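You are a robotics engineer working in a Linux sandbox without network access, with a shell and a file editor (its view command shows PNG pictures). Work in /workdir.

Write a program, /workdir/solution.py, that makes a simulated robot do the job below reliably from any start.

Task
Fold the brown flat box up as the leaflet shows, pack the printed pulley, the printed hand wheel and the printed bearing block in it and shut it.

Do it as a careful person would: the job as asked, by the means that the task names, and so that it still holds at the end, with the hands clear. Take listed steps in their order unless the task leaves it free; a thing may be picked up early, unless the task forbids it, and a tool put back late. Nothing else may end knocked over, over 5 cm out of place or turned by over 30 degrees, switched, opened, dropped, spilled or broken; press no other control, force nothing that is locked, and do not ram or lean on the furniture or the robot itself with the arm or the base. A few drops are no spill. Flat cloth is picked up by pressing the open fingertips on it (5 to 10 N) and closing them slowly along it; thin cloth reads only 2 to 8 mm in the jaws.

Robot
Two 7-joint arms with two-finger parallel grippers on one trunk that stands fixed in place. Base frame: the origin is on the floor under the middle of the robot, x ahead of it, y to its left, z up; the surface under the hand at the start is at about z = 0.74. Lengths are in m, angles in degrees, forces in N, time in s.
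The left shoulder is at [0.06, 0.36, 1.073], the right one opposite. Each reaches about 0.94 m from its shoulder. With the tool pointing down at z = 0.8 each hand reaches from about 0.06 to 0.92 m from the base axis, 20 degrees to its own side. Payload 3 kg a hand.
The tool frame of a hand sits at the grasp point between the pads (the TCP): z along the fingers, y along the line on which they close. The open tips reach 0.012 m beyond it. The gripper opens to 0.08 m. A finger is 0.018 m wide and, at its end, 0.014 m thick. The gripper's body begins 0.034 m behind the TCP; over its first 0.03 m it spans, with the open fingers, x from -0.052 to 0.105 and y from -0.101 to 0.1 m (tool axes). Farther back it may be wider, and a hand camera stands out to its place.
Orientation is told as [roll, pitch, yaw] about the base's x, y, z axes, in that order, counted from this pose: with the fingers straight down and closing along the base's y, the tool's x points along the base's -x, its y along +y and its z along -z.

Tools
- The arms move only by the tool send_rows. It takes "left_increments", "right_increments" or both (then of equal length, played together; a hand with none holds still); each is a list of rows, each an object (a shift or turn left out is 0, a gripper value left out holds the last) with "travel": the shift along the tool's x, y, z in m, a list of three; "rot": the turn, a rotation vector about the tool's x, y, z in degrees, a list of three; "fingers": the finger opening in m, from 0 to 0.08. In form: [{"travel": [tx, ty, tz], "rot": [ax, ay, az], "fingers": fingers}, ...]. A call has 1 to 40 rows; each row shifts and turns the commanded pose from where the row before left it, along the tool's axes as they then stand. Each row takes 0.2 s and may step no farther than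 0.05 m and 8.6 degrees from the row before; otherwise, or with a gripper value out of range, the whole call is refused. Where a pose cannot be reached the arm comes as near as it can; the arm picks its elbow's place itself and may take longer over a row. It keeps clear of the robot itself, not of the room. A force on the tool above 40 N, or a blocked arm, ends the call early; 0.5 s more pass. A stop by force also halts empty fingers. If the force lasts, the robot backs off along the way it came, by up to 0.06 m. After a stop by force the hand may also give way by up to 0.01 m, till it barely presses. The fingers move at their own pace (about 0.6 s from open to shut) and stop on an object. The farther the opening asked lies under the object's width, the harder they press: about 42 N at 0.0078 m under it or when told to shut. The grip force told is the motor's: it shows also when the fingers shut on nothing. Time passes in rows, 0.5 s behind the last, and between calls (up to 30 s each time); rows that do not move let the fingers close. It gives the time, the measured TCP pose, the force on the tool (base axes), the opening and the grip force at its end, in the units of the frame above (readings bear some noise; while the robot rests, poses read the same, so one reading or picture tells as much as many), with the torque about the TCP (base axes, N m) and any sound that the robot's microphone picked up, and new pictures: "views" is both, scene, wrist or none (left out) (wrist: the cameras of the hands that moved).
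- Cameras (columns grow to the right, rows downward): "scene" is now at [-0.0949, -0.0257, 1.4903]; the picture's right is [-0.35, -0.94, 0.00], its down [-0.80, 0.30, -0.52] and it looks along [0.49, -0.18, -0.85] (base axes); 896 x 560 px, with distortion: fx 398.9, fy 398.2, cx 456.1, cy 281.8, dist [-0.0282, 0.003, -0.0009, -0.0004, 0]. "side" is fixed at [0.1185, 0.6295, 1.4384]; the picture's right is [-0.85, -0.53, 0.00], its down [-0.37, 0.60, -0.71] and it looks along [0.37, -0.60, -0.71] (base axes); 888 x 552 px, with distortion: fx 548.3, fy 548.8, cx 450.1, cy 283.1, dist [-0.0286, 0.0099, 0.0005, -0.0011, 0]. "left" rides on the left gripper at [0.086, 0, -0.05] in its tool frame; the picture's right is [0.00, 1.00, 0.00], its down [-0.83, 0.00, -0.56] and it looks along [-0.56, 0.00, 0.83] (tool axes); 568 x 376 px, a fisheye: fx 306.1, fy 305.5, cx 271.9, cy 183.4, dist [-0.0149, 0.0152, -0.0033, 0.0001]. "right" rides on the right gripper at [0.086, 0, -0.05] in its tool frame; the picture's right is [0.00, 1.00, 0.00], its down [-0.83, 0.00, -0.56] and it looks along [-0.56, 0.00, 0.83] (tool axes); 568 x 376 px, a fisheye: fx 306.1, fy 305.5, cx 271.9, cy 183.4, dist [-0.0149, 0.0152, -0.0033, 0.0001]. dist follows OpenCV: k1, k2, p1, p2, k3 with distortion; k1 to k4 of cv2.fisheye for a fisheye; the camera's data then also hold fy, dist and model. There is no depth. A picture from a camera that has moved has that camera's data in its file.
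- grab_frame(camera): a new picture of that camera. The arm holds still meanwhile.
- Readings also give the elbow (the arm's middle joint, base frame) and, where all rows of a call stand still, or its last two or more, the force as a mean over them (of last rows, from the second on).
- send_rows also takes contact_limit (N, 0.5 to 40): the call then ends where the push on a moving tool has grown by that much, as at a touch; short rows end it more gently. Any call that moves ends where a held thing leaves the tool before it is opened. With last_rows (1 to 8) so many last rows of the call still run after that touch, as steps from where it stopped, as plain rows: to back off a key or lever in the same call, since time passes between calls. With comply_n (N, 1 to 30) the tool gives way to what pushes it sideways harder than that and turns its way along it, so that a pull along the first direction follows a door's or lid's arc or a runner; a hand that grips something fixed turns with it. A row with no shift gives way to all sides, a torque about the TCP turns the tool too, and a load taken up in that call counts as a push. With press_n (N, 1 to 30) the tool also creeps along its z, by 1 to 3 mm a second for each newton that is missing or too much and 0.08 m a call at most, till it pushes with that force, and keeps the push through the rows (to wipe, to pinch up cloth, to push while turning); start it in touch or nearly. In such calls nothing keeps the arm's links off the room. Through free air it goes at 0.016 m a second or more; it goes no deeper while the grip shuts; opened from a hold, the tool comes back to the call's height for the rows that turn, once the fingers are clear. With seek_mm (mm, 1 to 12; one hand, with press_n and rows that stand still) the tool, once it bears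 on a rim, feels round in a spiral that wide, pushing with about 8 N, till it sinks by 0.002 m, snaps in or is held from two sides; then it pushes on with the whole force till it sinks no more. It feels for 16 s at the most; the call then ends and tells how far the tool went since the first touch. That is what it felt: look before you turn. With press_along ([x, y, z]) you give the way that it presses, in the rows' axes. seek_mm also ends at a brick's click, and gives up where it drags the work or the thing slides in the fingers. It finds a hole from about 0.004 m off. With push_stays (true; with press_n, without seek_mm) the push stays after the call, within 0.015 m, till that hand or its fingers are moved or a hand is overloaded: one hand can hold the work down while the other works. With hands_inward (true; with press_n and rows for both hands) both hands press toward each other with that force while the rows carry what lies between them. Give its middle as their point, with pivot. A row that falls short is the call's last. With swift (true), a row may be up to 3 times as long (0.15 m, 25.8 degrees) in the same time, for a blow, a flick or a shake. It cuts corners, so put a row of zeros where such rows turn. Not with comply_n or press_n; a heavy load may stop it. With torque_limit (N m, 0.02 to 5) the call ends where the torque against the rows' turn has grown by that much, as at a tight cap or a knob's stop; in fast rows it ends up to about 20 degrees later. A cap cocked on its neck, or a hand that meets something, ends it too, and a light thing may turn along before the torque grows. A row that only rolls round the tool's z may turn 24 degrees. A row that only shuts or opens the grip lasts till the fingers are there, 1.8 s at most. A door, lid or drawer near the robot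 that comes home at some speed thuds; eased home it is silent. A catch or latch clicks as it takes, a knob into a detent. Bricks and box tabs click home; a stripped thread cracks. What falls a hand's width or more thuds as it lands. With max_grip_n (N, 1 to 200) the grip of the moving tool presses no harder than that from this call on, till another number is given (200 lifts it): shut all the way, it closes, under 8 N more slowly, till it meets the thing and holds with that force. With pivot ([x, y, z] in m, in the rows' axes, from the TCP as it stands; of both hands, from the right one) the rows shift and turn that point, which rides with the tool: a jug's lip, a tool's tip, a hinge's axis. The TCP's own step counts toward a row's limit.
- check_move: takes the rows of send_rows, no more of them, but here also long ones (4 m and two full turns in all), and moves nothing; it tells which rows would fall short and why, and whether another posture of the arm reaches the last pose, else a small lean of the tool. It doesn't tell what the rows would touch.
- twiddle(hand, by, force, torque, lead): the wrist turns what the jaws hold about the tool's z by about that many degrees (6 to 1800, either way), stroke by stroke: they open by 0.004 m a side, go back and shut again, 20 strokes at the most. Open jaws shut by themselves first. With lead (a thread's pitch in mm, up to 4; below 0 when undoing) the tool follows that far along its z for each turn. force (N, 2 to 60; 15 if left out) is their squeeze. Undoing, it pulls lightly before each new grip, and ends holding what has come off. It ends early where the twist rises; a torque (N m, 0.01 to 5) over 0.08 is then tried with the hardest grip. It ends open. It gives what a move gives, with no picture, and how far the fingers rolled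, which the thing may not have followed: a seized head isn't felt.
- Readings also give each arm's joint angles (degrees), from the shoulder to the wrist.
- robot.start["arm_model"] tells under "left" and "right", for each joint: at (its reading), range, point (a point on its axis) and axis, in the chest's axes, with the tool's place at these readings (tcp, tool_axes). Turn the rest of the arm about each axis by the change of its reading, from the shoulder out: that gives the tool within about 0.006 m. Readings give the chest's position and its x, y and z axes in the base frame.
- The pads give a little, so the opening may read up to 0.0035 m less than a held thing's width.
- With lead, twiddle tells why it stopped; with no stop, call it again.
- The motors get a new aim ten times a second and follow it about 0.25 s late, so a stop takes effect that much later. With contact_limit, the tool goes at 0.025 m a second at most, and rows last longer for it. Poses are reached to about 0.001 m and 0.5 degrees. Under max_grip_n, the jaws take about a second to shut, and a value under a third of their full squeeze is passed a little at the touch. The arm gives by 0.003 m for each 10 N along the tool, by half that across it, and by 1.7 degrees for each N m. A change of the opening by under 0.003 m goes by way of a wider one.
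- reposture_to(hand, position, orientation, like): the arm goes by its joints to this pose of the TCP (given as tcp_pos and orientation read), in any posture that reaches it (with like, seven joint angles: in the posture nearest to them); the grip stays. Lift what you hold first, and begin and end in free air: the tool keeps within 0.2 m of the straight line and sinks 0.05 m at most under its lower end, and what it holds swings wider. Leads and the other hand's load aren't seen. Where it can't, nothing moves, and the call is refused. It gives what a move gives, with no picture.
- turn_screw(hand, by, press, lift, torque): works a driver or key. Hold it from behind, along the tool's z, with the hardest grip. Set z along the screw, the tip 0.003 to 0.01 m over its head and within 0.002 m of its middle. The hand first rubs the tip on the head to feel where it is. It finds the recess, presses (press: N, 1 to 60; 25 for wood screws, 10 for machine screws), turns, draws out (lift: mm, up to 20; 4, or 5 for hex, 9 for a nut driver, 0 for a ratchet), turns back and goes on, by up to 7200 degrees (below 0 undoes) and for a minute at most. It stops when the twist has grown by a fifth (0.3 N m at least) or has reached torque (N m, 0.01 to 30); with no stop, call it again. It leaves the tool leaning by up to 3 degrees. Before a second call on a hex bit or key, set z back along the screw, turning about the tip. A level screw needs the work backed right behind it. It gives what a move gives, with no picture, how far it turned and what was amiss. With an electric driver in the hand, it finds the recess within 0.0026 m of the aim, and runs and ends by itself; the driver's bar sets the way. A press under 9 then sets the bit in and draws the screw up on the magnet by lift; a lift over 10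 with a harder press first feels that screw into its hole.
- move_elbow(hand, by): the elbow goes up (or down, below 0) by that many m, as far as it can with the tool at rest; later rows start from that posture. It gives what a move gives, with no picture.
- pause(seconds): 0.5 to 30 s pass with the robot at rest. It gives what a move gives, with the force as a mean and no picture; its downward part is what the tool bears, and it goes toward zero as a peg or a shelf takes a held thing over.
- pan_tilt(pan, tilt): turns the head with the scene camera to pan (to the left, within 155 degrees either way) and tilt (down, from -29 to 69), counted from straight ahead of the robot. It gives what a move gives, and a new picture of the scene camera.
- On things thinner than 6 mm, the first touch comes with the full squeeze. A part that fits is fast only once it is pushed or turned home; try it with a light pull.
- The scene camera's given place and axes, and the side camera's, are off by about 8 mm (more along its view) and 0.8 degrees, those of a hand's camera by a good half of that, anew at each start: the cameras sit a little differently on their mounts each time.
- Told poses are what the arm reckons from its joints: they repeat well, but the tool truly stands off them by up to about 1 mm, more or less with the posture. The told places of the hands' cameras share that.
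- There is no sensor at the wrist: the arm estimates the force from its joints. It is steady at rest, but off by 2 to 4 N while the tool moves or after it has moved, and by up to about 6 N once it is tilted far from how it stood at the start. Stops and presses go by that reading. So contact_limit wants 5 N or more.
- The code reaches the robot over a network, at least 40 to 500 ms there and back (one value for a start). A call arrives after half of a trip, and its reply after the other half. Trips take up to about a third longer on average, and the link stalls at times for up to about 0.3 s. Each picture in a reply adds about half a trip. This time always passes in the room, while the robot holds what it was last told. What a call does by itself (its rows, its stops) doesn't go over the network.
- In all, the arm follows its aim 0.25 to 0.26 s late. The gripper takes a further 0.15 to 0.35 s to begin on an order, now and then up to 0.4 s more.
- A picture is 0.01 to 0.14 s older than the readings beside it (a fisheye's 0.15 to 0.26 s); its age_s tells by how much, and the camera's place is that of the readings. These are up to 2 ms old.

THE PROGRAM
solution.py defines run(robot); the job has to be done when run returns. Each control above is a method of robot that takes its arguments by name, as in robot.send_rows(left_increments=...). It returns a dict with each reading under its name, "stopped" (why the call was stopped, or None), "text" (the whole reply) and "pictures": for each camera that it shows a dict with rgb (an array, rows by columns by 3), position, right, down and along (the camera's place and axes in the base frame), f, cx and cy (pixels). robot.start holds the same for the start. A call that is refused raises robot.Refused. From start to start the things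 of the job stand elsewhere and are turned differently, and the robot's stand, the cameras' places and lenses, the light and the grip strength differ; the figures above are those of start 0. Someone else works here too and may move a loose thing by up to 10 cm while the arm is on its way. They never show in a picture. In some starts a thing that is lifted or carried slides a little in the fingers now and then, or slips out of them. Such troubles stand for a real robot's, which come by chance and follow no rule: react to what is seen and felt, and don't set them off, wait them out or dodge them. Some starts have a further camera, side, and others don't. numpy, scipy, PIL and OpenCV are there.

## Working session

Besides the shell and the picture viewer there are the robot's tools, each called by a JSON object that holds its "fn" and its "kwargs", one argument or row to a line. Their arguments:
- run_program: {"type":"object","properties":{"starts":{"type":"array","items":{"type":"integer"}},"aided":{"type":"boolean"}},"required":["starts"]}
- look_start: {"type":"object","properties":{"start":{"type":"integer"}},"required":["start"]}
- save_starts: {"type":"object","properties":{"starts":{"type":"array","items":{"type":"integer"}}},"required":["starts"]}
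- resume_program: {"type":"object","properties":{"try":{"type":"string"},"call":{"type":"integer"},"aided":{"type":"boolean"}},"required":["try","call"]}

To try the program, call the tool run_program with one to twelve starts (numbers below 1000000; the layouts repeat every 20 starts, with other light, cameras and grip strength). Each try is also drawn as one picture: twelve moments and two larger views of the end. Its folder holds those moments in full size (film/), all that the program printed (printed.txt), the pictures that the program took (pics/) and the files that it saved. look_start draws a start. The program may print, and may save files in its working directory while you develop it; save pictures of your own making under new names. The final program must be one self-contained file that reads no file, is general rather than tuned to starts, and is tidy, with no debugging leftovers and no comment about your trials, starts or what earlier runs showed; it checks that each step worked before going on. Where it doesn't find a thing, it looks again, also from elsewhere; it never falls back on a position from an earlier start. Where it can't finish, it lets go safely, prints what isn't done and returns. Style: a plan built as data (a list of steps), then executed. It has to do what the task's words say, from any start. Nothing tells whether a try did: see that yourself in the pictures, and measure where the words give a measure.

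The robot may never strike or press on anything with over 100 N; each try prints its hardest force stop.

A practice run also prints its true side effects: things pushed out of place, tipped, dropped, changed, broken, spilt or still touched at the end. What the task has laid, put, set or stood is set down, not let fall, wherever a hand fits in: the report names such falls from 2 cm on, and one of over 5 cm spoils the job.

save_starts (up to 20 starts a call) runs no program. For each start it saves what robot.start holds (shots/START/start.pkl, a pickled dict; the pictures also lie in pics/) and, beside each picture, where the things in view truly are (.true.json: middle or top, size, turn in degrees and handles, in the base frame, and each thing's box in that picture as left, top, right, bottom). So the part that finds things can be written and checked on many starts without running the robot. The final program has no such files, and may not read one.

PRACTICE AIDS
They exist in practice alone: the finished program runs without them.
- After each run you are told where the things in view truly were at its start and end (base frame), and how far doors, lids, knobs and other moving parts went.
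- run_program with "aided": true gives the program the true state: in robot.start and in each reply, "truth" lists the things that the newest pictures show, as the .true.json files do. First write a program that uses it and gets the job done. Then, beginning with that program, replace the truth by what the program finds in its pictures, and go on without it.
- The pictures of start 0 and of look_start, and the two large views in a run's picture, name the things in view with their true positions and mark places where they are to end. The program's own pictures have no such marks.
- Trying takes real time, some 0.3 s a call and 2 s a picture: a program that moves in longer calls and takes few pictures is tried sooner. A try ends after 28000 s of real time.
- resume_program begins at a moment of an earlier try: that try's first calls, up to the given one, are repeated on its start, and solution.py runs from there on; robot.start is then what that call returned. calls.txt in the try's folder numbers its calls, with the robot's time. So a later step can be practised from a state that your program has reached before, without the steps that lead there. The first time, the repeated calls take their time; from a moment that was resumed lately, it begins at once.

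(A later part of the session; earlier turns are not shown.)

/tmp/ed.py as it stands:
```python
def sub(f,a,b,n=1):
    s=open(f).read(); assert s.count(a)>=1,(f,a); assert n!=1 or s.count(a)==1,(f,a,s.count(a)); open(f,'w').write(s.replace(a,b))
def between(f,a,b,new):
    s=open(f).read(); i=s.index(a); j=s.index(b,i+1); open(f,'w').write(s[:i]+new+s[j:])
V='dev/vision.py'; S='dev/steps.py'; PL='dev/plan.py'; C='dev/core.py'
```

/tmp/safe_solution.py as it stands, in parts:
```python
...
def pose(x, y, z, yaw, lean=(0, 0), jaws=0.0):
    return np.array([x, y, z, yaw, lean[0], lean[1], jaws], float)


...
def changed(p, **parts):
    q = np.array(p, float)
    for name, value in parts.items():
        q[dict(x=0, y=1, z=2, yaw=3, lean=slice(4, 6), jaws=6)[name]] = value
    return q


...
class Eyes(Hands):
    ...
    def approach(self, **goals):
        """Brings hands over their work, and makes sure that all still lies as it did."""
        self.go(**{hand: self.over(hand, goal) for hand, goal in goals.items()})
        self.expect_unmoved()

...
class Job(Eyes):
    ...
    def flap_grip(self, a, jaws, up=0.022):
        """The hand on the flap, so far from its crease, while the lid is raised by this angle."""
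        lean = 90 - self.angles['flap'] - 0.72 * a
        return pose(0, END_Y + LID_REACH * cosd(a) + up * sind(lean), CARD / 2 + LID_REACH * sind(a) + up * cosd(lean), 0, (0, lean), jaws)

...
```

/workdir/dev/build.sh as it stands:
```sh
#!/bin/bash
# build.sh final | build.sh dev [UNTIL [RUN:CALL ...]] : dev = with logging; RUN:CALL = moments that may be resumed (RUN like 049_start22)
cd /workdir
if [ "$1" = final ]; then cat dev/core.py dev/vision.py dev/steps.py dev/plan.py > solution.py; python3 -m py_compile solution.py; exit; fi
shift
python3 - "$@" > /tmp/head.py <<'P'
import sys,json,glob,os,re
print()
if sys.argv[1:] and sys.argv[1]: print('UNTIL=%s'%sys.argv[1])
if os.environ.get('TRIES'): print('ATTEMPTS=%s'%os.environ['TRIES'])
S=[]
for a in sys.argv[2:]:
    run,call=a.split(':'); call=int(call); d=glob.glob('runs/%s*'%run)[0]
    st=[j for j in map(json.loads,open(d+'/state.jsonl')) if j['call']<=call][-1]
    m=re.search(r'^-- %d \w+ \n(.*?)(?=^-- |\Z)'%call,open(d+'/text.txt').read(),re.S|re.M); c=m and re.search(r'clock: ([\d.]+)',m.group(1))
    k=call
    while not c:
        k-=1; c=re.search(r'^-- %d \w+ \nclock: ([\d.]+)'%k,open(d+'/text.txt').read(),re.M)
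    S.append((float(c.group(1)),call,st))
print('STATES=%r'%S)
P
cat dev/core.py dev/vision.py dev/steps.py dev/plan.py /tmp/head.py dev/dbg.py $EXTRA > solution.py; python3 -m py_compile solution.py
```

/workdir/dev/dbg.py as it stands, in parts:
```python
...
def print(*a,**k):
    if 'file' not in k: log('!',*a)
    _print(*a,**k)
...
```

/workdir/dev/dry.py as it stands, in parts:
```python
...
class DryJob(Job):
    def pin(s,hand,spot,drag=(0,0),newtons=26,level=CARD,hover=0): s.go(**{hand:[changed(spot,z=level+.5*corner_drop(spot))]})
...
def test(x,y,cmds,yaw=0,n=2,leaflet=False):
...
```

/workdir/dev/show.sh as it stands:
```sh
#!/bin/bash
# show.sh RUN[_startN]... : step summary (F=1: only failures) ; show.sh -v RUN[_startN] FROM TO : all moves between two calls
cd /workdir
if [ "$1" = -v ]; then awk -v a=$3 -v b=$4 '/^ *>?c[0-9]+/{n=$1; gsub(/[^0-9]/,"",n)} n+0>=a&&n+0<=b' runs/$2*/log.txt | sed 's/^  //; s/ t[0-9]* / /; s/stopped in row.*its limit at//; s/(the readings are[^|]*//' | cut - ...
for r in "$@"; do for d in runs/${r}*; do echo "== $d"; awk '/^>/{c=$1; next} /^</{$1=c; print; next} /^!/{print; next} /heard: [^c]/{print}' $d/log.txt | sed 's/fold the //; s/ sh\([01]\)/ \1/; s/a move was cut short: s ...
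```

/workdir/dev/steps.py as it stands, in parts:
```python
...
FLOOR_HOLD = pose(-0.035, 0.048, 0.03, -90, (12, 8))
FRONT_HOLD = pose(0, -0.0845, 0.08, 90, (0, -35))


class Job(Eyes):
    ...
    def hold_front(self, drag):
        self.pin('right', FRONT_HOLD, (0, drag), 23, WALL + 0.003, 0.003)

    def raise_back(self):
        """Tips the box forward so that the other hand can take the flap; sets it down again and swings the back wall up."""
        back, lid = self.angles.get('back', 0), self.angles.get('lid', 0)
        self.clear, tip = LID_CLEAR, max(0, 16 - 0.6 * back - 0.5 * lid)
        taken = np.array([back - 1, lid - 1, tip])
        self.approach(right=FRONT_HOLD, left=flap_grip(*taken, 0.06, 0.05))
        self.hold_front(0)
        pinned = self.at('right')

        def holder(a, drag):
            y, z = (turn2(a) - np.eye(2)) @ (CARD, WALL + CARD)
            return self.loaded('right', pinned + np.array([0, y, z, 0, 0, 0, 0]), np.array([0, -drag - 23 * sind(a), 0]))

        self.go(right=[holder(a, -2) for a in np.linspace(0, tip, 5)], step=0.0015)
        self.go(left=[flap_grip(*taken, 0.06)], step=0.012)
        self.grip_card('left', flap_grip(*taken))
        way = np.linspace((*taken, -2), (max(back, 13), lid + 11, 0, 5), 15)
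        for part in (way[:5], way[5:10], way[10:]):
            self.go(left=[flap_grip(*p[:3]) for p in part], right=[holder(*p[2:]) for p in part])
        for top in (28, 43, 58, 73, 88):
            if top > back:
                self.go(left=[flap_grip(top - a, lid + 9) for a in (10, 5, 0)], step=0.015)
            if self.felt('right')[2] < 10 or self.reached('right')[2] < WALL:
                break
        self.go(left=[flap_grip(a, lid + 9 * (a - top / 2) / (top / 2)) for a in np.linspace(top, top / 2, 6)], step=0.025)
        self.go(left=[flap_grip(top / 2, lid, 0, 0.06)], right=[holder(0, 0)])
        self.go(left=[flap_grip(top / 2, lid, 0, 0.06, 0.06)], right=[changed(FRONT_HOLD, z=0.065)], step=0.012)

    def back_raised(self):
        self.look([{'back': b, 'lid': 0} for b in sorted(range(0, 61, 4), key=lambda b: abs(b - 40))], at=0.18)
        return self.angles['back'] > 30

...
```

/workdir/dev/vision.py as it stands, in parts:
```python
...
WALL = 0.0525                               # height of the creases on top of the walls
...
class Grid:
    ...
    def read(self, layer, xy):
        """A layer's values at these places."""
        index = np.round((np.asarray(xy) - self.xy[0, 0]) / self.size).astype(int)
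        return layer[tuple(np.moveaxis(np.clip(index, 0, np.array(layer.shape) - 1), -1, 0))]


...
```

View /workdir/runs/061_start101/film.png

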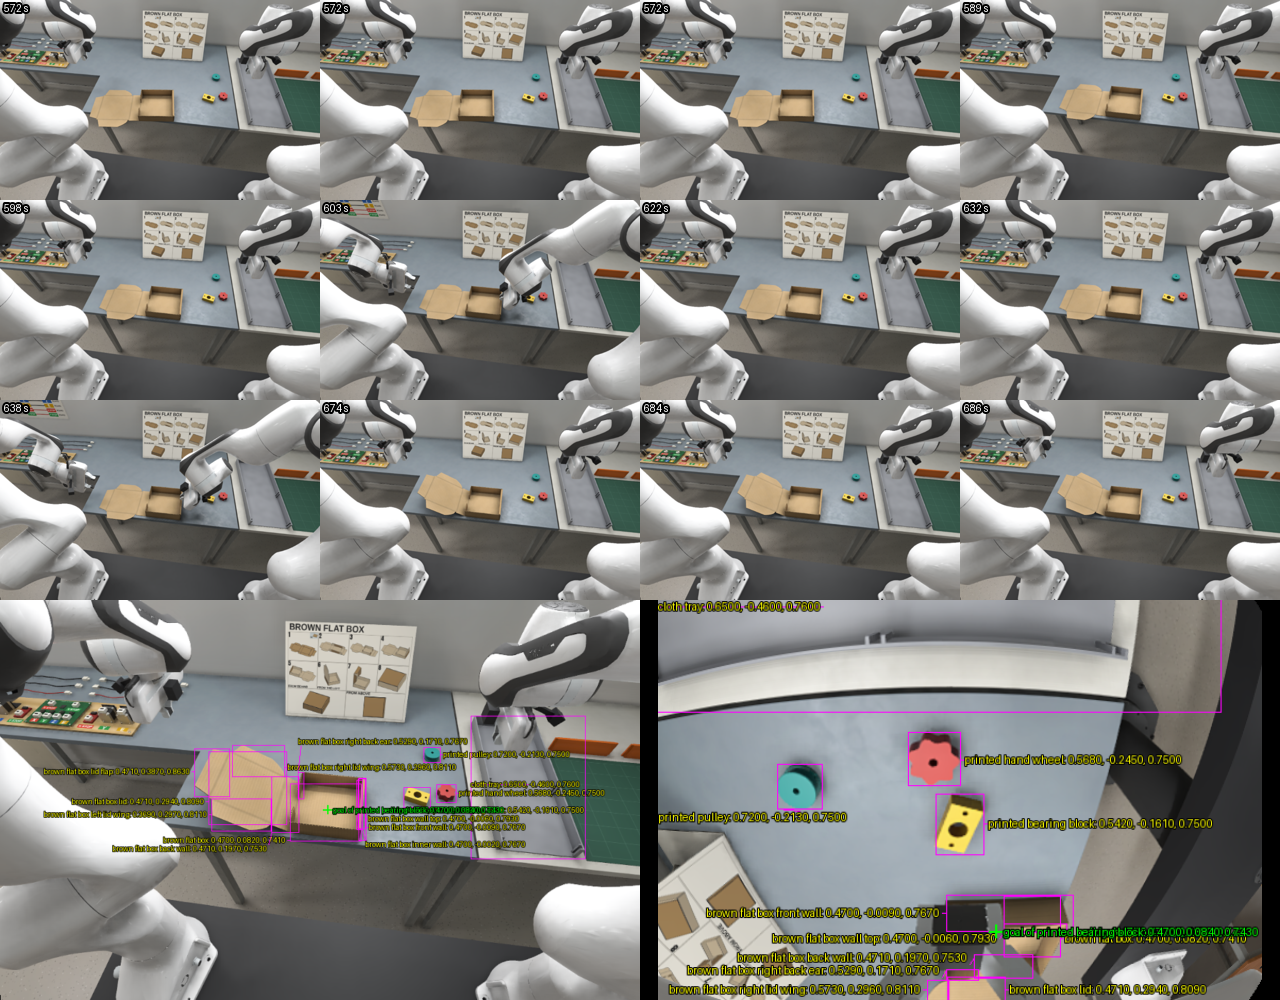

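```bash
cd /workdir && cat > /tmp/e.py <<'E'
exec(open('/tmp/ed.py').read())
sub(S,"FRONT_HOLD = pose(0, -0.0845, 0.08, 90, (0, -35))\n","FRONT_HOLD = pose(0, -0.0845, 0.08, 90, (0, -35))\nTIP_HOLD = pose(0, -0.087, 0.08, 90, (0, -16))\n")
sub(S,"""        self.approach(right=FRONT_HOLD, left=flap_grip(*taken, 0.06, 0.05))
        self.hold_front(0)
""","""        self.approach(right=TIP_HOLD, left=flap_grip(*taken, 0.06, 0.05))
        self.pin('right', TIP_HOLD, (0, 0), 23, WALL + 0.002, 0.003)
""")
sub(S,"right=[changed(FRONT_HOLD, z=0.065)], step=0.012)","right=[changed(TIP_HOLD, z=0.065)], step=0.012)")
sub(S,"""sorted(range(0, 61, 4), key=lambda b: abs(b - 40))], at=0.18)
        return self.angles['back'] > 30""","""sorted(range(0, 61, 4), key=lambda b: abs(b - 28))], at=0.18)
        return self.angles['back'] > 20""")
E
python3 /tmp/e.py; cat dev/t_all.py; cat /tmp/t1.py; cat dev/dry.py; grep -n "WALL\b\|END_Y\|LID_Y\|FLAP_Y\|WING" dev/vision.py | head -20
```

```text
exec(open('/workdir/dev/dry.py').read())
from shots import *
if len(sys.argv)>2:
    from fake import nominal,ARM
    for h,sw in zip(HANDS,eval(sys.argv[2])):
        if isinstance(sw,tuple): k=POSTURE[h][0]+POSTURE[h][2]; POSTURE[h][0]=sw[0]; POSTURE[h][2]=k-sw[0]
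        else:
            q=np.array(POSTURE[h],float)
            if sw: q[0]-=AWAY[h]*80*np.sign(sw); q[2]+=AWAY[h]*80*np.sign(sw); q[1]=abs(sw)
            R=axes_of(REST[h]); POSTURE[h]=ARM[h].ik(q,REST[h][:3]-.012*R[:,2],R,200)[0].round().tolist()
        print(h,POSTURE[h],ARM[h].fk(POSTURE[h])[2][3].round(3))
def short(f):
    o=''
    if f.minc[0]<.012: o+=' c%.0f'%(f.minc[0]*1000)
    if f.minf<.02: o+=' f%.0f'%(f.minf*1000)
    if f.short>.0015: o+=' s%.0f'%(f.short*1000)
    if f.lim<3: o+=' j%.0f'%f.lim
    if f.leaf<.015: o+=' L%.0f'%(f.leaf*1000)
    f.reset(); return o
if os.environ.get('HIGH'):
    for k in('side','ears'): STAGES[k]=STAGES[k]._replace(high=(.5,float(os.environ['HIGH'])))
for n in eval(sys.argv[1]):
    T=things(n); s=start(n); b=T['brown flat box']; f=Fake(n); j=DryJob(f); M={'scene':np.zeros(6)}
    p=Picture('scene',s['pictures']['scene'],M,(.5,.1))
    bx=fit_box([p],search_box(p,Frame(.55,.1,0),.5,180,{},[{}])[0],{}, {},True,(.03,.02,.012,.006,.003))[0]
    j.table=Table(p,bx,{}); j.box=Frame(*b['centre'][:2],b['yaw']); out=[]
    if 'box leaflet' not in T: pass
    def do(name,fn,at=None):
        for h in HANDS: j.arms.reposture(h,REST[h],POSTURE[h]); j.arms.aim[h]=REST[h].copy()
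        fn(); j.rest(*HANDS); o=short(f)
        if at is not None: j.view(j.box.point((0,at))); j.rest('right'); v=short(f); o+=(' view:'+v if v else '')
        if o: out.append(name+':'+o)
    for h in HANDS: j.arms.reposture(h,REST[h],POSTURE[h]); j.arms.aim[h]=REST[h].copy()
    f.reset()
    def survey():
        j.rest(*HANDS); [j.view(j.box.point((0,.04)),y) for y in (180,90,0)]
    do('survey',survey); do('near',lambda:j.fold_side('near'),0); j.angles['near side']=81
    do('slide',lambda:j.slide('side'),0); P=[j.box.xy.round(2)]
    do('far',lambda:j.fold_side('far')); j.angles['far side']=81
    j.box=Frame(*(j.box.xy-(.01,0)),5); do('slideE',lambda:j.slide('ears'),0); P.append(j.box.xy.round(2))
    for e in ALONG:
        for w in ACROSS: do(w+e,lambda:j.fold_ear(w,e),.12*ALONG[e])
    W=j.arms.width; j.arms.width=lambda h:.009
    do('raise',j.raise_front,-.12); j.angles.update(front=42,top=0); do('roll',j.roll_front); j.angles['near side']=89
    j.angles.update(front=90,top=90,inner=90); j.arms.width=W; do('slideB',lambda:j.slide('back')); P.append(j.box.xy.round(2))
    do('back',j.raise_back,.18); j.angles.update(back=40,lid=0)
    for k,part in PARTS.items():
        do(k,lambda:j.pack(k))
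    j.arms.width=W
    do('slide2',lambda:j.slide('wings')); P.append(j.box.xy.round(2)); j.table.parts={}
    do('fwing',j.fold_far_wing,.2); do('nwing',j.fold_near_wing,.2)
    do('slide3',lambda:j.slide('lid')); P.append(j.box.xy.round(2))
    do('flap',j.fold_flap,.28); j.angles['flap']=64; do('shut',j.shut); j.angles.update(back=53,lid=55); do('reshut',j.shut)
    print(n,*P,' | '.join(out),*getattr(j,'notes',[]),flush=True)
exec(open('/workdir/dev/dry.py').read())
for x,y,yaw in((.47,.12,0),(.43,.02,0),(.43,.12,4),(.45,.14,-4),(.5,.14,4),(.5,.02,-4)):
    print(x,y,yaw,test(x,y,['j.raise_back()',"j.angles['back']=40; j.clear=.22; j.view(j.box.point((0,.18)))"],yaw))
for x,y,yaw in((.47,-.07,0),(.36,-.09,0),(.36,0,7),(.49,0,-7),(.49,-.09,7),(.44,-.09,0),(.44,0,0),(.49,0,0)):
    print(x,y,yaw,test(x,y,['j.fold_far_wing()','j.fold_near_wing()','j.fold_flap()','j.shut()',"'flap'; j.view(j.box.point((0,.28)))"],yaw))
"""dry-run helpers: exec this file. job(x,y,yaw,start) -> (fake, job) with touch and vision stubbed"""
import sys,os; sys.path.insert(0,'/workdir/dev'); os.chdir('/tmp')
from fake import Fake
exec(''.join(open('/workdir/dev/'+f).read() for f in('core.py','vision.py','steps.py','plan.py')))
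class DryJob(Job):
    def pin(s,hand,spot,drag=(0,0),newtons=26,level=CARD,hover=0): s.go(**{hand:[changed(spot,z=level+.5*corner_drop(spot))]})
    def feel_floor(s,hand,panel): s.go(**{hand:[panel.finger(panel.length-.012,.003)]}); return .0005
    def feel_rim(s,hand,panel,floor): s.go(**{hand:[panel.finger(panel.length+.005,.01),panel.finger(panel.length,floor)]}); return panel.length
    def reached(s,h): return raised(Job.reached(s,h),.01)
    def lag(s,h): return np.zeros(3)
    def bears(s,*a): return True
    def picture(s,camera): return None
    def expect_unmoved(s): pass
    def repack(s): pass
    def look(s,*a,**k): s.rest(*HANDS)
    def felt(s,h): return np.array([0,0,20.])
    def carry(s,name,spot,level):
        global find_part
        W,F=s.arms.width,find_part; pl=s.table.parts[name]; s.arms.width=lambda h:PARTS[name].width; find_part=lambda *a:pl
        Job.carry(s,name,spot,level); s.arms.width=W; find_part=F; s.table.parts[name]=Frame(*s.box.point(spot),s.box.yaw)
        if not level: s.notes=getattr(s,'notes',[])+['%s %s>%s'%(name[:6],pl.xy.round(2),s.box.point(spot).round(2))]
    def grip_card(s,hand,grip,t=0): s.go(**{hand:[grip]})
    def go(s,step=.04,turn=8.,options=None,**w):
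        r=Job.go(s,max(step,.015),max(turn,5),options,**w)
        if TRACE: f=s.robot; mc=f.minc; print('%-16s'%(sys._getframe(1).f_code.co_name+':%d'%sys._getframe(1).f_lineno),f.summary(),mc[1:3],*[h[0]+str(s.arms.joints(h).round().astype(int)) for h in w])
        return r
TRACE=False
def job(x,y,yaw=0,n=2,leaflet=False):
    f=Fake(n)
    if not leaflet: f.things.pop('box leaflet',None)
    j=DryJob(f); j.box=Frame(x,y,yaw); j.angles={'flap':64,'top':0}
    for h in HANDS: j.arms.reposture(h,REST[h],POSTURE[h]); j.arms.aim[h]=REST[h].copy(); f.f[h]=0
    f.reset(); return f,j
def test(x,y,cmds,yaw=0,n=2,leaflet=False):
    o=[]
    for c in cmds:
        f,j=job(x,y,yaw,n,leaflet); j.angles={'near side':81,'far side':81}
        if 'shut' in c: j.angles['flap']=64
        if 'side' in c: j.angles={}
        if any(k in c for k in('wing','flap','shut')): j.angles.update(back=40,lid=0); j.clear=LID_CLEAR
        if 'front()' in c: w=j.arms.width; j.arms.width=lambda h:.009 if abs(j.at(h)[2]-.012)<1e-4 else w(h)
        exec(c,globals(),{'j':j}); j.rest(*HANDS); o.append(f.summary())
    return '|'.join(o)
7:WALL = 0.0525                               # height of the creases on top of the walls
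9:END_Y, LID_Y, ROLL_Y = 0.0916, 0.1426, 0.1495
11:WING_X, WING_L = 0.082, 0.043
12:FLAP_Y, FLAP_L = 0.3157, 0.0423
23:    panels = {'floor': (None, None, None, strip(SIDE_X, -END_Y, END_Y)),
24:              'front': ('floor', (0, -END_Y), (0, -1), strip(0.0877, -END_Y, -LID_Y)),
25:              'top': ('front', (0, -LID_Y), (0, -1), strip(0.084, -LID_Y, -ROLL_Y)),
27:              'back': ('floor', (0, END_Y), (0, 1), strip(0.0877, END_Y, LID_Y)),
28:              'lid': ('back', (0, LID_Y), (0, 1), strip(0.083, LID_Y, FLAP_Y)),
29:              'flap': ('lid', (0, FLAP_Y), (0, 1), strip(0.0776, FLAP_Y, 0.3587, 0.0656))}
31:    wing = [(WING_X, 0.148), (0.0915, 0.152), (0.101, 0.1587), (0.110, 0.169), (0.1178, 0.1817), (WING_X + WING_L, 0.199),
32:            (WING_X + WING_L, 0.293), (WING_X, 0.309)]
35:        panels[where + ' wing'] = ('lid', (sx * WING_X, 0), (sx, 0), [(sx * x, y) for x, y in wing])
```

```bash
cd /workdir && cat > /tmp/t1.py <<'E'
exec(open('/workdir/dev/dry.py').read())
for x,y,yaw in((.47,.12,0),(.43,.02,0),(.43,.12,4),(.45,.14,-4),(.5,.14,4),(.5,.02,-4)):
    print(x,y,yaw,test(x,y,['j.raise_back()'],yaw))
E
OMP_NUM_THREADS=1 python3 /tmp/t1.py; TRIES=2 dev/build.sh dev "" 057_start101:279
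```

```text
0.47 0.12 0 c 71 a 71 f 37 s 0 j26 w 12
0.43 0.02 0 c 50 a 50 f  4 s 0 j19 w  7
0.43 0.12 4 c 71 a 71 f 32 s 0 j16 w 10
0.45 0.14 -4 c 71 a 71 f 47 s 0 j25 w  9
0.5 0.14 4 c 71 a 71 f 38 s 0 j28 w 18
0.5 0.02 -4 c 68 a 68 f 17 s 0 j34 w 11
```

{"fn": "resume_program", "kwargs": {
  "try": "057_start101",
  "call": 279,
  "aided": true
}}

```text
start 101: the program ran to its end; ended at 1159 s after 287 calls; force stops 4, the hardest at 70 N; side effects: none; picture: runs/062_start101/film.png
truly, at the start (base frame, m): brown flat box middle [0.525, 0.082, 0.741], turned 32.0 degrees; printed pulley middle [0.72, -0.213, 0.75], turned 57.0 degrees; brown flat box inside top [0.524, 0.083, 0.743], turned 32.0 degrees; printed hand wheel middle [0.568, -0.245, 0.75], turned -73.0 degrees; printed bearing block middle [0.542, -0.161, 0.75], turned 73.0 degrees; brown flat box back wall middle [0.462, 0.181, 0.741], turned to -0.0 degrees (shut 90.0, open 0.0); brown flat box right back ear middle [0.556, 0.24, 0.741], turned to 0.0 degrees (shut 90.0, open 0.0); brown flat box right side middle [0.619, 0.142, 0.741], turned to -0.0 degrees (shut 90.0, open 0.0); brown flat box left back ear middle [0.367, 0.12, 0.741], turned to 0.0 degrees (shut 90.0, open 0.0); cloth tray middle [0.65, -0.46, 0.76], turned -90.0 degrees; brown flat box lid middle [0.402, 0.275, 0.741], turned to -0.0 degrees (shut 90.0, open 0.0); brown flat box left side middle [0.43, 0.022, 0.741], turned to 0.0 degrees (shut 90.0, open 0.0); brown flat box right lid wing middle [0.486, 0.333, 0.741], turned to 0.0 degrees (shut 90.0, open 0.0); brown flat box front wall middle [0.588, -0.017, 0.741], turned to -0.0 degrees (shut 90.0, open 0.0); brown flat box left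 lid wing middle [0.314, 0.223, 0.741], turned to 0.0 degrees (shut 90.0, open 0.0); brown flat box right front ear middle [0.682, 0.043, 0.741], turned to -0.0 degrees (shut 90.0, open 0.0)
truly, at the end (base frame, m): brown flat box middle [0.471, -0.069, 0.741], turned 0.0 degrees; printed pulley middle [0.43, -0.045, 0.753], turned 57.0 degrees; brown flat box inside top [0.471, -0.067, 0.743], turned 0.0 degrees; printed hand wheel middle [0.509, -0.044, 0.753], turned -48.0 degrees; printed bearing block middle [0.466, -0.1, 0.753], turned 1.0 degrees; brown flat box wall top middle [0.471, -0.157, 0.793], turned to 89.2 degrees (shut 90.0, open 0.0); brown flat box right front ear middle [0.529, -0.157, 0.767], turned to 89.6 degrees (shut 90.0, open 0.0); brown flat box front wall middle [0.471, -0.161, 0.767], turned to 89.4 degrees (shut 90.0, open 0.0); brown flat box inner wall middle [0.471, -0.153, 0.767], turned to 89.9 degrees (shut 90.0, open 0.0); cloth tray middle [0.65, -0.46, 0.76], turned -90.0 degrees; brown flat box right side middle [0.558, -0.068, 0.767], turned to 89.1 degrees (shut 90.0, open 0.0); brown flat box lid flap middle [0.469, 0.256, 0.761], turned to 64.5 degrees (shut 90.0, open 0.0); brown flat box left side middle [0.384, -0.069, 0.767], turned to 89.1 degrees (shut 90.0, open 0.0); brown flat box right back ear middle [0.529, 0.021, 0.767], turned to 88.4 degrees (shut 90.0, open 0.0); brown flat box right lid wing middle [0.551, 0.164, 0.762], turned to 93.0 degrees (shut 90.0, open 0.0); brown flat box left back ear middle [0.412, 0.02, 0.767], turned to 88.3 degrees (shut 90.0, open 0.0)
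truly, parts that move: brown flat box back wall turns from 90 (shut) to 0 (open) degrees: -0 at the start, -1.2 to 87 on the way, 0.2 at the end; brown flat box right back ear turns from 90 (shut) to 0 (open) degrees: 0 at the start, 0 to 88.6 on the way, 88.4 at the end; brown flat box right side turns from 90 (shut) to 0 (open) degrees: -0 at the start, -0 to 89.2 on the way, 89.1 at the end; brown flat box left back ear turns from 90 (shut) to 0 (open) degrees: 0 at the start, 0 to 88.5 on the way, 88.3 at the end; brown flat box lid turns from 90 (shut) to 0 (open) degrees: -0 at the start, -2.5 to 14.4 on the way, -0.3 at the end; brown flat box left side turns from 90 (shut) to 0 (open) degrees: 0 at the start, 0 to 89.2 on the way, 89.1 at the end; brown flat box right lid wing turns from 90 (shut) to 0 (open) degrees: 0 at the start, 0 to 157 on the way, 93 at the end; brown flat box front wall turns from 90 (shut) to 0 (open) degrees: -0 at the start, -0 to 89.7 on the way, 89.4 at the end
fold the near wing in: a pose is out of reach
shut the lid: a move was cut short: stopped in row 3 (left hand): the force on the tool passed its limit at 40 N (the readings are from after the stop); the commanded pose is now the measured one
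shut the lid: a move was cut short: stopped in row 3 (left hand): the force on the tool passed its limit at 40 N (the readings are from after the stop); the commanded pose is now the measured one
Not done: shut the lid
```

```bash
cd /workdir; dev/show.sh 062; W=170 dev/show.sh -v 062_start101 294 330
```

```text
== runs/062_start101
>c280 ok make room for the back wall 0.95 (0.469 0.081 1) err[1 -0] -0.5 top=80/89
>c294 ok raise the back wall 0.90 (0.469 0.082 0) err[1 0] -0.4 top=80/89
>c320 ok pack the pulley 0.93 (0.469 0.081 0) err[1 1] -0.2 top=80/89 part [-42 27] true [-40 27 13]
>c338 ok pack the hand wheel 0.93 (0.469 0.081 0) err[1 1] -0.1 top=79/89 part [40 28] true [37 26 13]
>c356 ok pack the bearing block 0.93 (0.469 0.080 0) err[1 2] -0.1 top=79/89 part [-6 -29] true [-4 -29 13]
>c374 ok make room for the wings 0.96 (0.469 -0.069 0) err[1 0] -0.4 top=78/89
>c388 ok far wing in 0.96 (0.474 -0.068 2) err[-0 -0] -0.8 top=78/89 Rw=94/93
! near wing in: a pose is out of reach
>c423 FAIL near wing in 0.96 (0.475 -0.068 2) err[-0 -0] -0.5 top=78/89 Lw=36/37
>c470 ok near wing in 0.96 (0.491 -0.069 5) err[0 0] -0.3 top=77/89 Lw=103/93
>c494 ok make room for the lid 0.95 (0.470 -0.069 1) err[1 0] -0.6 top=76/89 lid=-2/-1
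>c509 ok flap in 0.96 (0.471 -0.068 0) err[-0 -1] -0.4 top=76/89 flap=65/64
! shut the lid:  row 3 (left hand):  at 40 N (the readings are from after the stop); the commanded pose is now the measured one
>c544 FAIL shut the lid 0.98 (0.471 -0.068 0) err[0 -1] -0.1 top=76/89
! shut the lid:  row 3 (left hand):  at 40 N (the readings are from after the stop); the commanded pose is now the measured one
>c554 FAIL shut the lid 0.98 (0.471 -0.068 0) err[0 -1] -0.1 top=75/89
! Not done: shut the lid
>c294 raise the back wall J1 [-57 -14]
c295 raise_back R[0.3 -86.7 79.3] e[0.3 0.3 -0.7] F[1 -0 0] L[0.6 366.5 131.5] e[0.6 -0.2 -0.3] F[-2 -1 3] w60.1  | box=[1 -0 1] y-1 t0
c297 pin R[0.2 -87.2 59.8] e[0.2 -0.2 -0.2] F[-0 -1 0]  | 
c298 pin R[-0.1 -87.3 54.7] e[2.3 1.8 6.1] F[3 -0 15]  | 
c299 pin R[-0.0 -88.1 54.9] e[2.1 1.2 8.8] F[-2 -1 21]  | box=[1 -0 2] y-1 t1 bw=-1
c300 raise_back R[0.1 -102.6 53.1] e[2.0 0.4 7.9] F[-0 -3 18]  | box=[1 -4 27] y-1 t17 lid=-1
c301 raise_back L[0.1 320.5 112.0] e[0.1 -0.2 -0.2] F[-0 0 3] w60.1  | 
c302 grip_card L[0.4 320.4 112.5] e[0.4 -0.3 0.2] F[-1 -1 3] w2.5/39  | box=[2 -4 27] y-1 t17 flap=10
c303 raise_back L[0.4 322.4 107.0] e[0.4 0.5 0.2] F[-0 0 2] w2.5/39 R[0.2 -98.2 53.7] e[2.0 0.4 7.7] F[0 -5 20]  | box=[2 -2 21] y-1 t13 flap=7 lid=2
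c304 raise_back L[0.3 322.6 99.5] e[0.3 1.6 0.2] F[-0 4 2] w2.5/39 R[0.2 -92.9 54.4] e[2.1 0.1 7.8] F[2 -5 17]  | box=[1 -0 12] y-1 t7 flap=4 lid=6
c305 raise_back L[0.0 318.8 91.4] e[0.0 1.1 -0.1] F[-0 3 2] w2.5/39 R[0.5 -86.8 54.9] e[2.3 0.5 8.3] F[-0 -4 18]  | box=[1 1 1] y-1 t1 flap=-1 lid=11
c306 raise_back L[-0.1 292.3 141.2] e[-0.1 1.5 -0.4] F[-0 3 1] w2.5/39  | box=[1 1 2] y-1 t1 flap=-4 lid=14
c307 raise_back L[-0.6 248.8 187.7] e[-0.6 1.0 -0.8] F[-3 1 2] w2.5/39  | box=[1 1 1] y-1 t0
c308 raise_back L[-1.1 196.1 222.3] e[-1.1 2.0 -0.2] F[-2 3 1] w2.5/39  | lid=13
c309 raise_back L[-1.3 135.0 241.3] e[-1.3 1.6 -0.2] F[-0 2 2] w2.5/39  | lid=12
c310 raise_back L[-1.4 71.4 244.3] e[-1.4 1.6 0.2] F[-4 2 1] w2.5/39  | bw=87 lid=10
c311 raise_back L[-0.0 268.4 170.3] e[-0.0 1.3 -0.8] F[-0 -1 2] w2.5/39  | box=[2 1 1] y-1 t0 lid=0
c312 raise_back L[-0.6 268.5 170.4] e[-0.6 1.3 -0.7] F[-1 -2 2] w60.5 R[0.6 -87.3 54.8] e[2.7 2.0 8.7] F[2 -0 19]  | box=[2 1 2] y-1 t1 flap=-1
c313 raise_back L[-0.4 314.3 208.6] e[-0.4 1.1 -1.0] F[-1 0 0] w60.5 R[-0.5 -86.5 64.7] e[-0.5 0.5 -0.3] F[1 -1 -1]  | box=[1 1 0] y-1 t0 lid=-1
c314 rest L[85.2 419.4 219.1] e[0.5 1.2 -0.9] F[-1 -1 2] R[77.5 -381.9 219.2] e[0.2 -0.1 -0.8] F[0 -0 1]  | bw=28
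c316 view R[-16.5 130.4 180.2] e[-0.6 0.2 0.2] F[1 -2 0] w79.7  | 
c319 rest R[77.4 -381.4 219.0] e[0.1 0.4 -1.0] F[-0 -1 0]  | Lfe=90
< ok raise the back wall sh0.90 (0.469 0.082 0) err[1 0] -0.4 top=80/89
>c320 pack the pulley J1 [-50 -16]
c321 carry R[249.1 -294.2 62.2] e[0.2 0.9 0.2] F[-1 -1 1] w76.6  | box=[1 0 0] y-0 t0 part=[249 -296 10] t0
c324 carry R[247.2 -294.8 31.2] e[-0.2 0.3 -0.8] F[-0 -1 1] w76.6  | 
c325 carry R[247.0 -295.1 9.6] e[-0.4 0.0 -0.4] F[0 -1 1] w76.6  | 
c326 carry R[247.1 -295.2 9.8] e[-0.3 -0.1 -0.2] F[0 -1 1] w46.5/39  | part=[249 -295 10] t0
c327 carry R[246.9 -295.1 23.7] e[-0.5 0.0 -1.3] F[1 -0 0] w46.5/39  | part=[249 -295 24] t0
c328 carry R[-43.3 25.8 78.1] e[-1.3 -0.2 0.1] F[1 -3 1] w46.5/39  | part=[-41 26 78] t0
c329 carry R[-42.6 25.6 35.2] e[-0.6 -0.4 -0.8] F[-0 -1 1] w46.5/39  | part=[-41 26 36] t0
c330 carry R[-42.6 25.5 12.6] e[0.0 0.0 0.0] F[0 -1 1] w46.5/39 STOP stopped in row 6 (right hand): the force on the tool changed by as much as was asked; the commanded p
```

View /workdir/runs/062_start101/film.png

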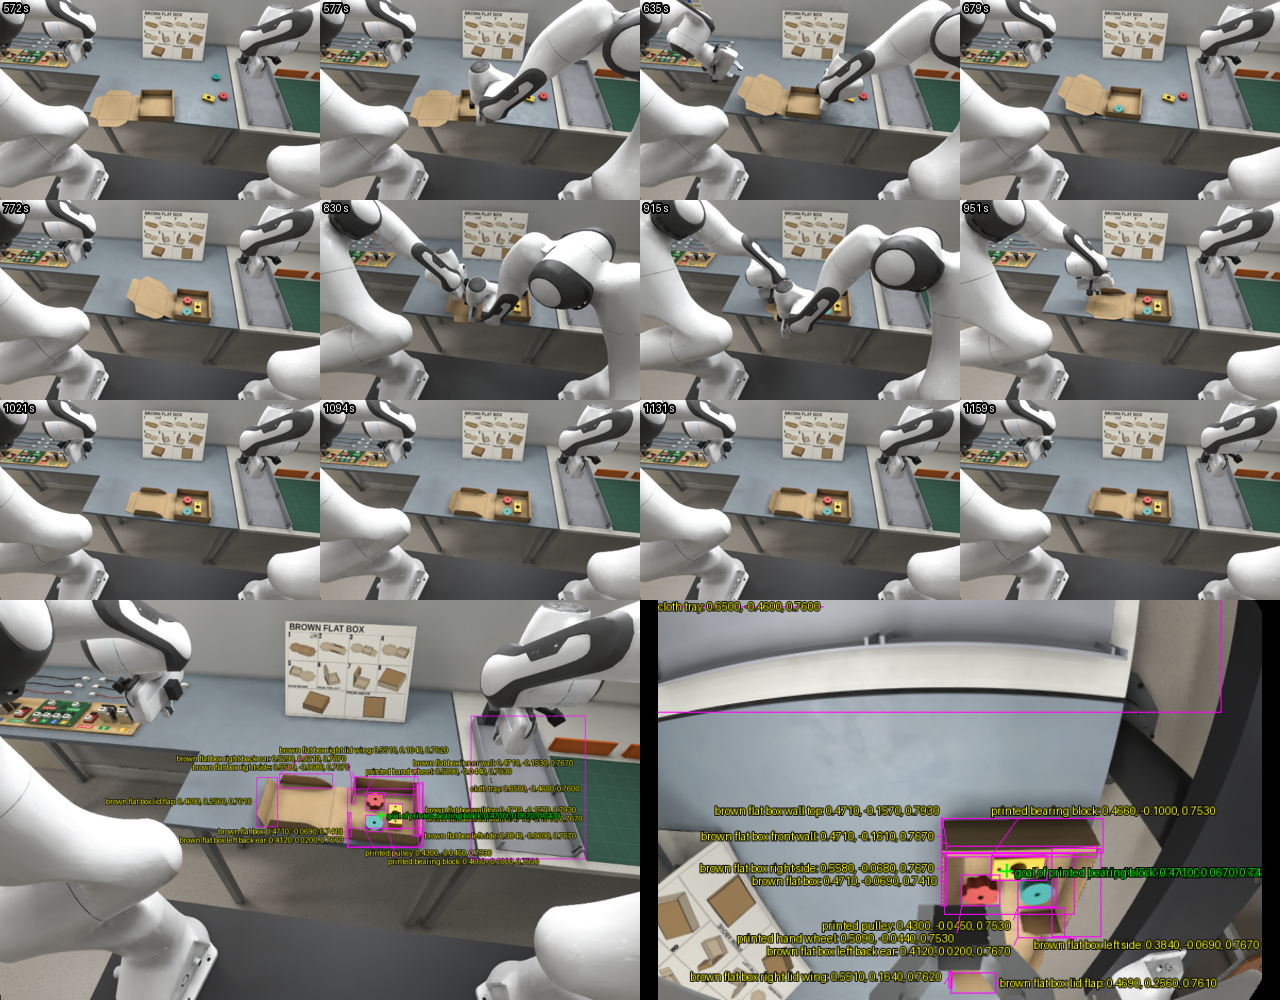

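```bash
cd /workdir && W=175 dev/show.sh -v 062_start101 388 470 | grep -v "feel_rim\|feel_floor"; W=200 dev/show.sh -v 062_start101 544 553
```

```text
>c388 fold the far wing in J1 [-50 -4]
c389 lay_lid R[-16.5 174.7 78.1] e[1.5 -0.2 0.4] F[0 -2 0]  | box=[1 0 0] y-0 t0
c391 lay_lid R[-16.5 204.7 11.2] e[1.5 -0.3 0.8] F[1 -1 2]  | bw=3 lid=-2
c392 lay_lid L[144.6 331.4 98.6] e[0.1 1.4 -1.4] F[-0 1 3]  | 
c393 pin R[-17.6 204.6 10.2] e[0.4 -0.4 -0.2] F[2 -1 2]  | 
c394 pin R[-17.5 204.9 5.5] e[1.2 2.4 7.5] F[1 -0 16]  | bw=-0 flap=0 lid=0
c395 pin R[-17.5 204.9 5.4] e[0.5 3.2 10.4] F[0 -1 23]  | 
c396 pin R[-17.4 204.9 5.4] e[-0.1 3.7 11.9] F[-2 0 25]  | 
c397 start_panel L[144.2 276.4 39.5] e[-0.3 0.4 -0.5] F[-1 1 2]  | 
c404 lift_panel L[132.5 278.0 25.1] e[3.4 1.8 0.7] F[9 3 1]  | Rw=34 box=[3 1 1] y1 t0
c405 lift_panel L[145.8 276.4 23.2] e[-0.7 0.4 -0.8] F[-1 -1 3]  | Rw=12 box=[3 1 0] y1 t0
c410 sweep_panel L[66.4 275.3 17.8] e[2.5 -1.0 1.4] F[4 -1 7]  | Rw=156 box=[5 1 0] y1 t0
c411 pause  | 
c412 sweep_panel L[66.1 275.4 17.6] e[2.2 -0.9 1.2] F[2 -1 6]  | 
c413 sweep_panel L[145.9 276.4 38.0] e[-0.6 0.4 -1.0] F[-1 1 4]  | Rw=93
c414 rest L[83.8 567.9 217.9] e[-0.5 -0.7 -2.1] F[-1 0 2]  | 
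c415 release_lid R[-18.5 204.7 9.6] e[-0.5 -0.3 -0.8] F[1 0 -1]  | 
c416 release_lid R[-18.3 175.0 77.6] e[-0.3 0.2 -0.1] F[0 -0 0]  | 
c417 rest R[77.1 -229.9 219.9] e[-2.2 1.6 -0.1] F[1 -1 0]  | 
c419 view R[6.3 197.6 239.8] e[0.4 0.8 -0.6] F[0 -1 -1] w79.7  | 
c422 rest R[77.9 -231.4 220.7] e[-1.4 0.0 0.7] F[1 1 0]  | 
< ok fold the far wing in sh0.96 (0.474 -0.068 2) err[-0 -0] -0.8 top=78/89 Rw=94/93
>c423 fold the near wing in J1 [-46 -4]
c424 lay_lid L[93.2 280.3 218.9] e[-0.3 0.4 -1.1] F[-1 0 1]  | box=[-0 -0 0] y-1 t0
c425 lay_lid L[14.3 280.0 44.0] e[0.3 0.1 -1.7] F[0 -1 2]  | 
c427 lay_lid L[14.7 284.5 10.4] e[0.7 -0.5 -0.9] F[-0 -0 4]  | 
c428 lay_lid R[-144.5 181.4 99.7] e[0.0 1.4 -0.3] F[0 -0 1]  | 
c429 pin L[13.6 285.2 10.3] e[-0.4 0.2 -0.9] F[-0 1 3]  | 
c430 pin L[13.9 285.2 6.1] e[5.0 -1.2 8.7] F[4 -4 27]  | box=[-0 -0 1] y-1 t0
c431 pin L[13.9 285.2 6.1] e[5.1 0.3 9.0] F[4 -2 28]  | 
c432 start_panel R[-144.1 212.4 38.9] e[0.4 0.4 -1.1] F[1 -1 2]  | 
c441 lift_panel R[-124.4 212.9 27.9] e[0.2 -0.1 1.1] F[-0 -1 1]  | Lw=8 box=[2 -0 0] y0 t0
c442 lift_panel R[-146.2 212.1 25.0] e[0.3 0.1 1.0] F[1 -2 1]  | 
c449 lift_panel R[-125.6 212.4 24.7] e[-2.4 -0.6 -1.9] F[-4 -2 -4]  | Lw=40 box=[2 -0 1] y0 t0 bw=2 lid=-2
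c450 lift_panel R[-146.8 212.2 23.8] e[-0.3 0.2 -0.2] F[1 -2 0]  | Lw=16 box=[2 -0 0] y0 t0 bw=0 lid=-0
c457 sweep_panel R[-108.8 212.2 29.9] e[-1.7 -0.1 -0.7] F[-7 -3 -0]  | Lw=69 box=[2 -0 1] y0 t0 bw=1 lid=-1
c458 pause  | 
c459 sweep_panel R[-108.5 212.2 29.8] e[-1.4 -0.1 -0.8] F[-6 -3 -1]  | 
c460 sweep_panel R[-146.1 212.4 34.6] e[0.4 0.4 -0.4] F[0 -1 -0]  | Lw=37 box=[2 -0 0] y0 t0 bw=0 lid=-0
c461 rest R[-146.4 212.1 92.7] e[-215.2 446.3 -127.3] F[-1 -0 -1] rot[2 0 0]  right hand out of reach, approached as far as the arm can: row 2 (row 2: the arm would meet the o
! fold the near wing in: a pose is out of reach
c462 let_go L[10.1 285.2 126.7] e[-3.8 0.0 -9.3] F[-1 -1 2] R[-145.9 212.6 200.0] e[0.5 0.5 0.0] F[1 -2 -0]  | box=[1 -0 0] y0 t0
c463 rest L[91.7 565.8 207.9] e[-1.8 0.4 -12.1] F[-1 0 3] R[69.0 -233.6 220.9] e[0.2 0.6 0.9] F[0 -0 -0]  | 
c466 view R[2.7 207.8 180.4] e[0.5 0.7 0.4] F[1 -2 0] w79.7  | 
c469 rest R[68.5 -232.4 220.6] e[-0.4 1.8 0.6] F[0 -1 1]  | 
< FAIL fold the near wing in sh0.96 (0.475 -0.068 2) err[-0 -0] -0.5 top=78/89 Lw=36/37
>c470 fold the near wing in J1 [-42 -3]
>c544 shut the lid J1 [-46 -2]
c546 view R[26.9 0.3 181.4] e[-0.1 0.3 1.0] F[-0 -1 0] w79.7  | box=[0 -1 0] y-0 t0
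c549 rest R[79.1 -231.1 220.9] e[0.1 0.7 0.9] F[0 1 1]  | 
c550 shut R[1.1 -84.8 79.7] e[0.0 0.0 0.0] F[2 -3 1] L[0.2 356.5 8.7] e[0.0 0.0 0.0] F[-0 2 1] STOP  67 N | 
c551 shut R[-0.6 -84.8 79.9] e[0.0 0.0 0.0] F[1 -2 0] L[0.8 357.0 7.3] e[0.0 0.0 0.0] F[-1 -2 8] STOP  40 N | 
! shut the lid: a move was cut short:  40 N 
c552 let_go L[-0.5 357.3 137.7] e[-1.3 0.3 0.4] F[-1 -1 1] R[-0.7 -84.8 200.6] e[-0.1 0.0 0.6] F[2 -2 1]  | 
c553 rest L[79.7 569.1 219.7] e[-0.7 0.9 -0.3] F[-2 -0 1] R[78.3 -231.9 220.3] e[-0.6 -0.1 0.3] F[-1 -2 1]  | 
< FAIL shut the lid sh0.98 (0.471 -0.068 0) err[0 -1] -0.1 top=76/89
```

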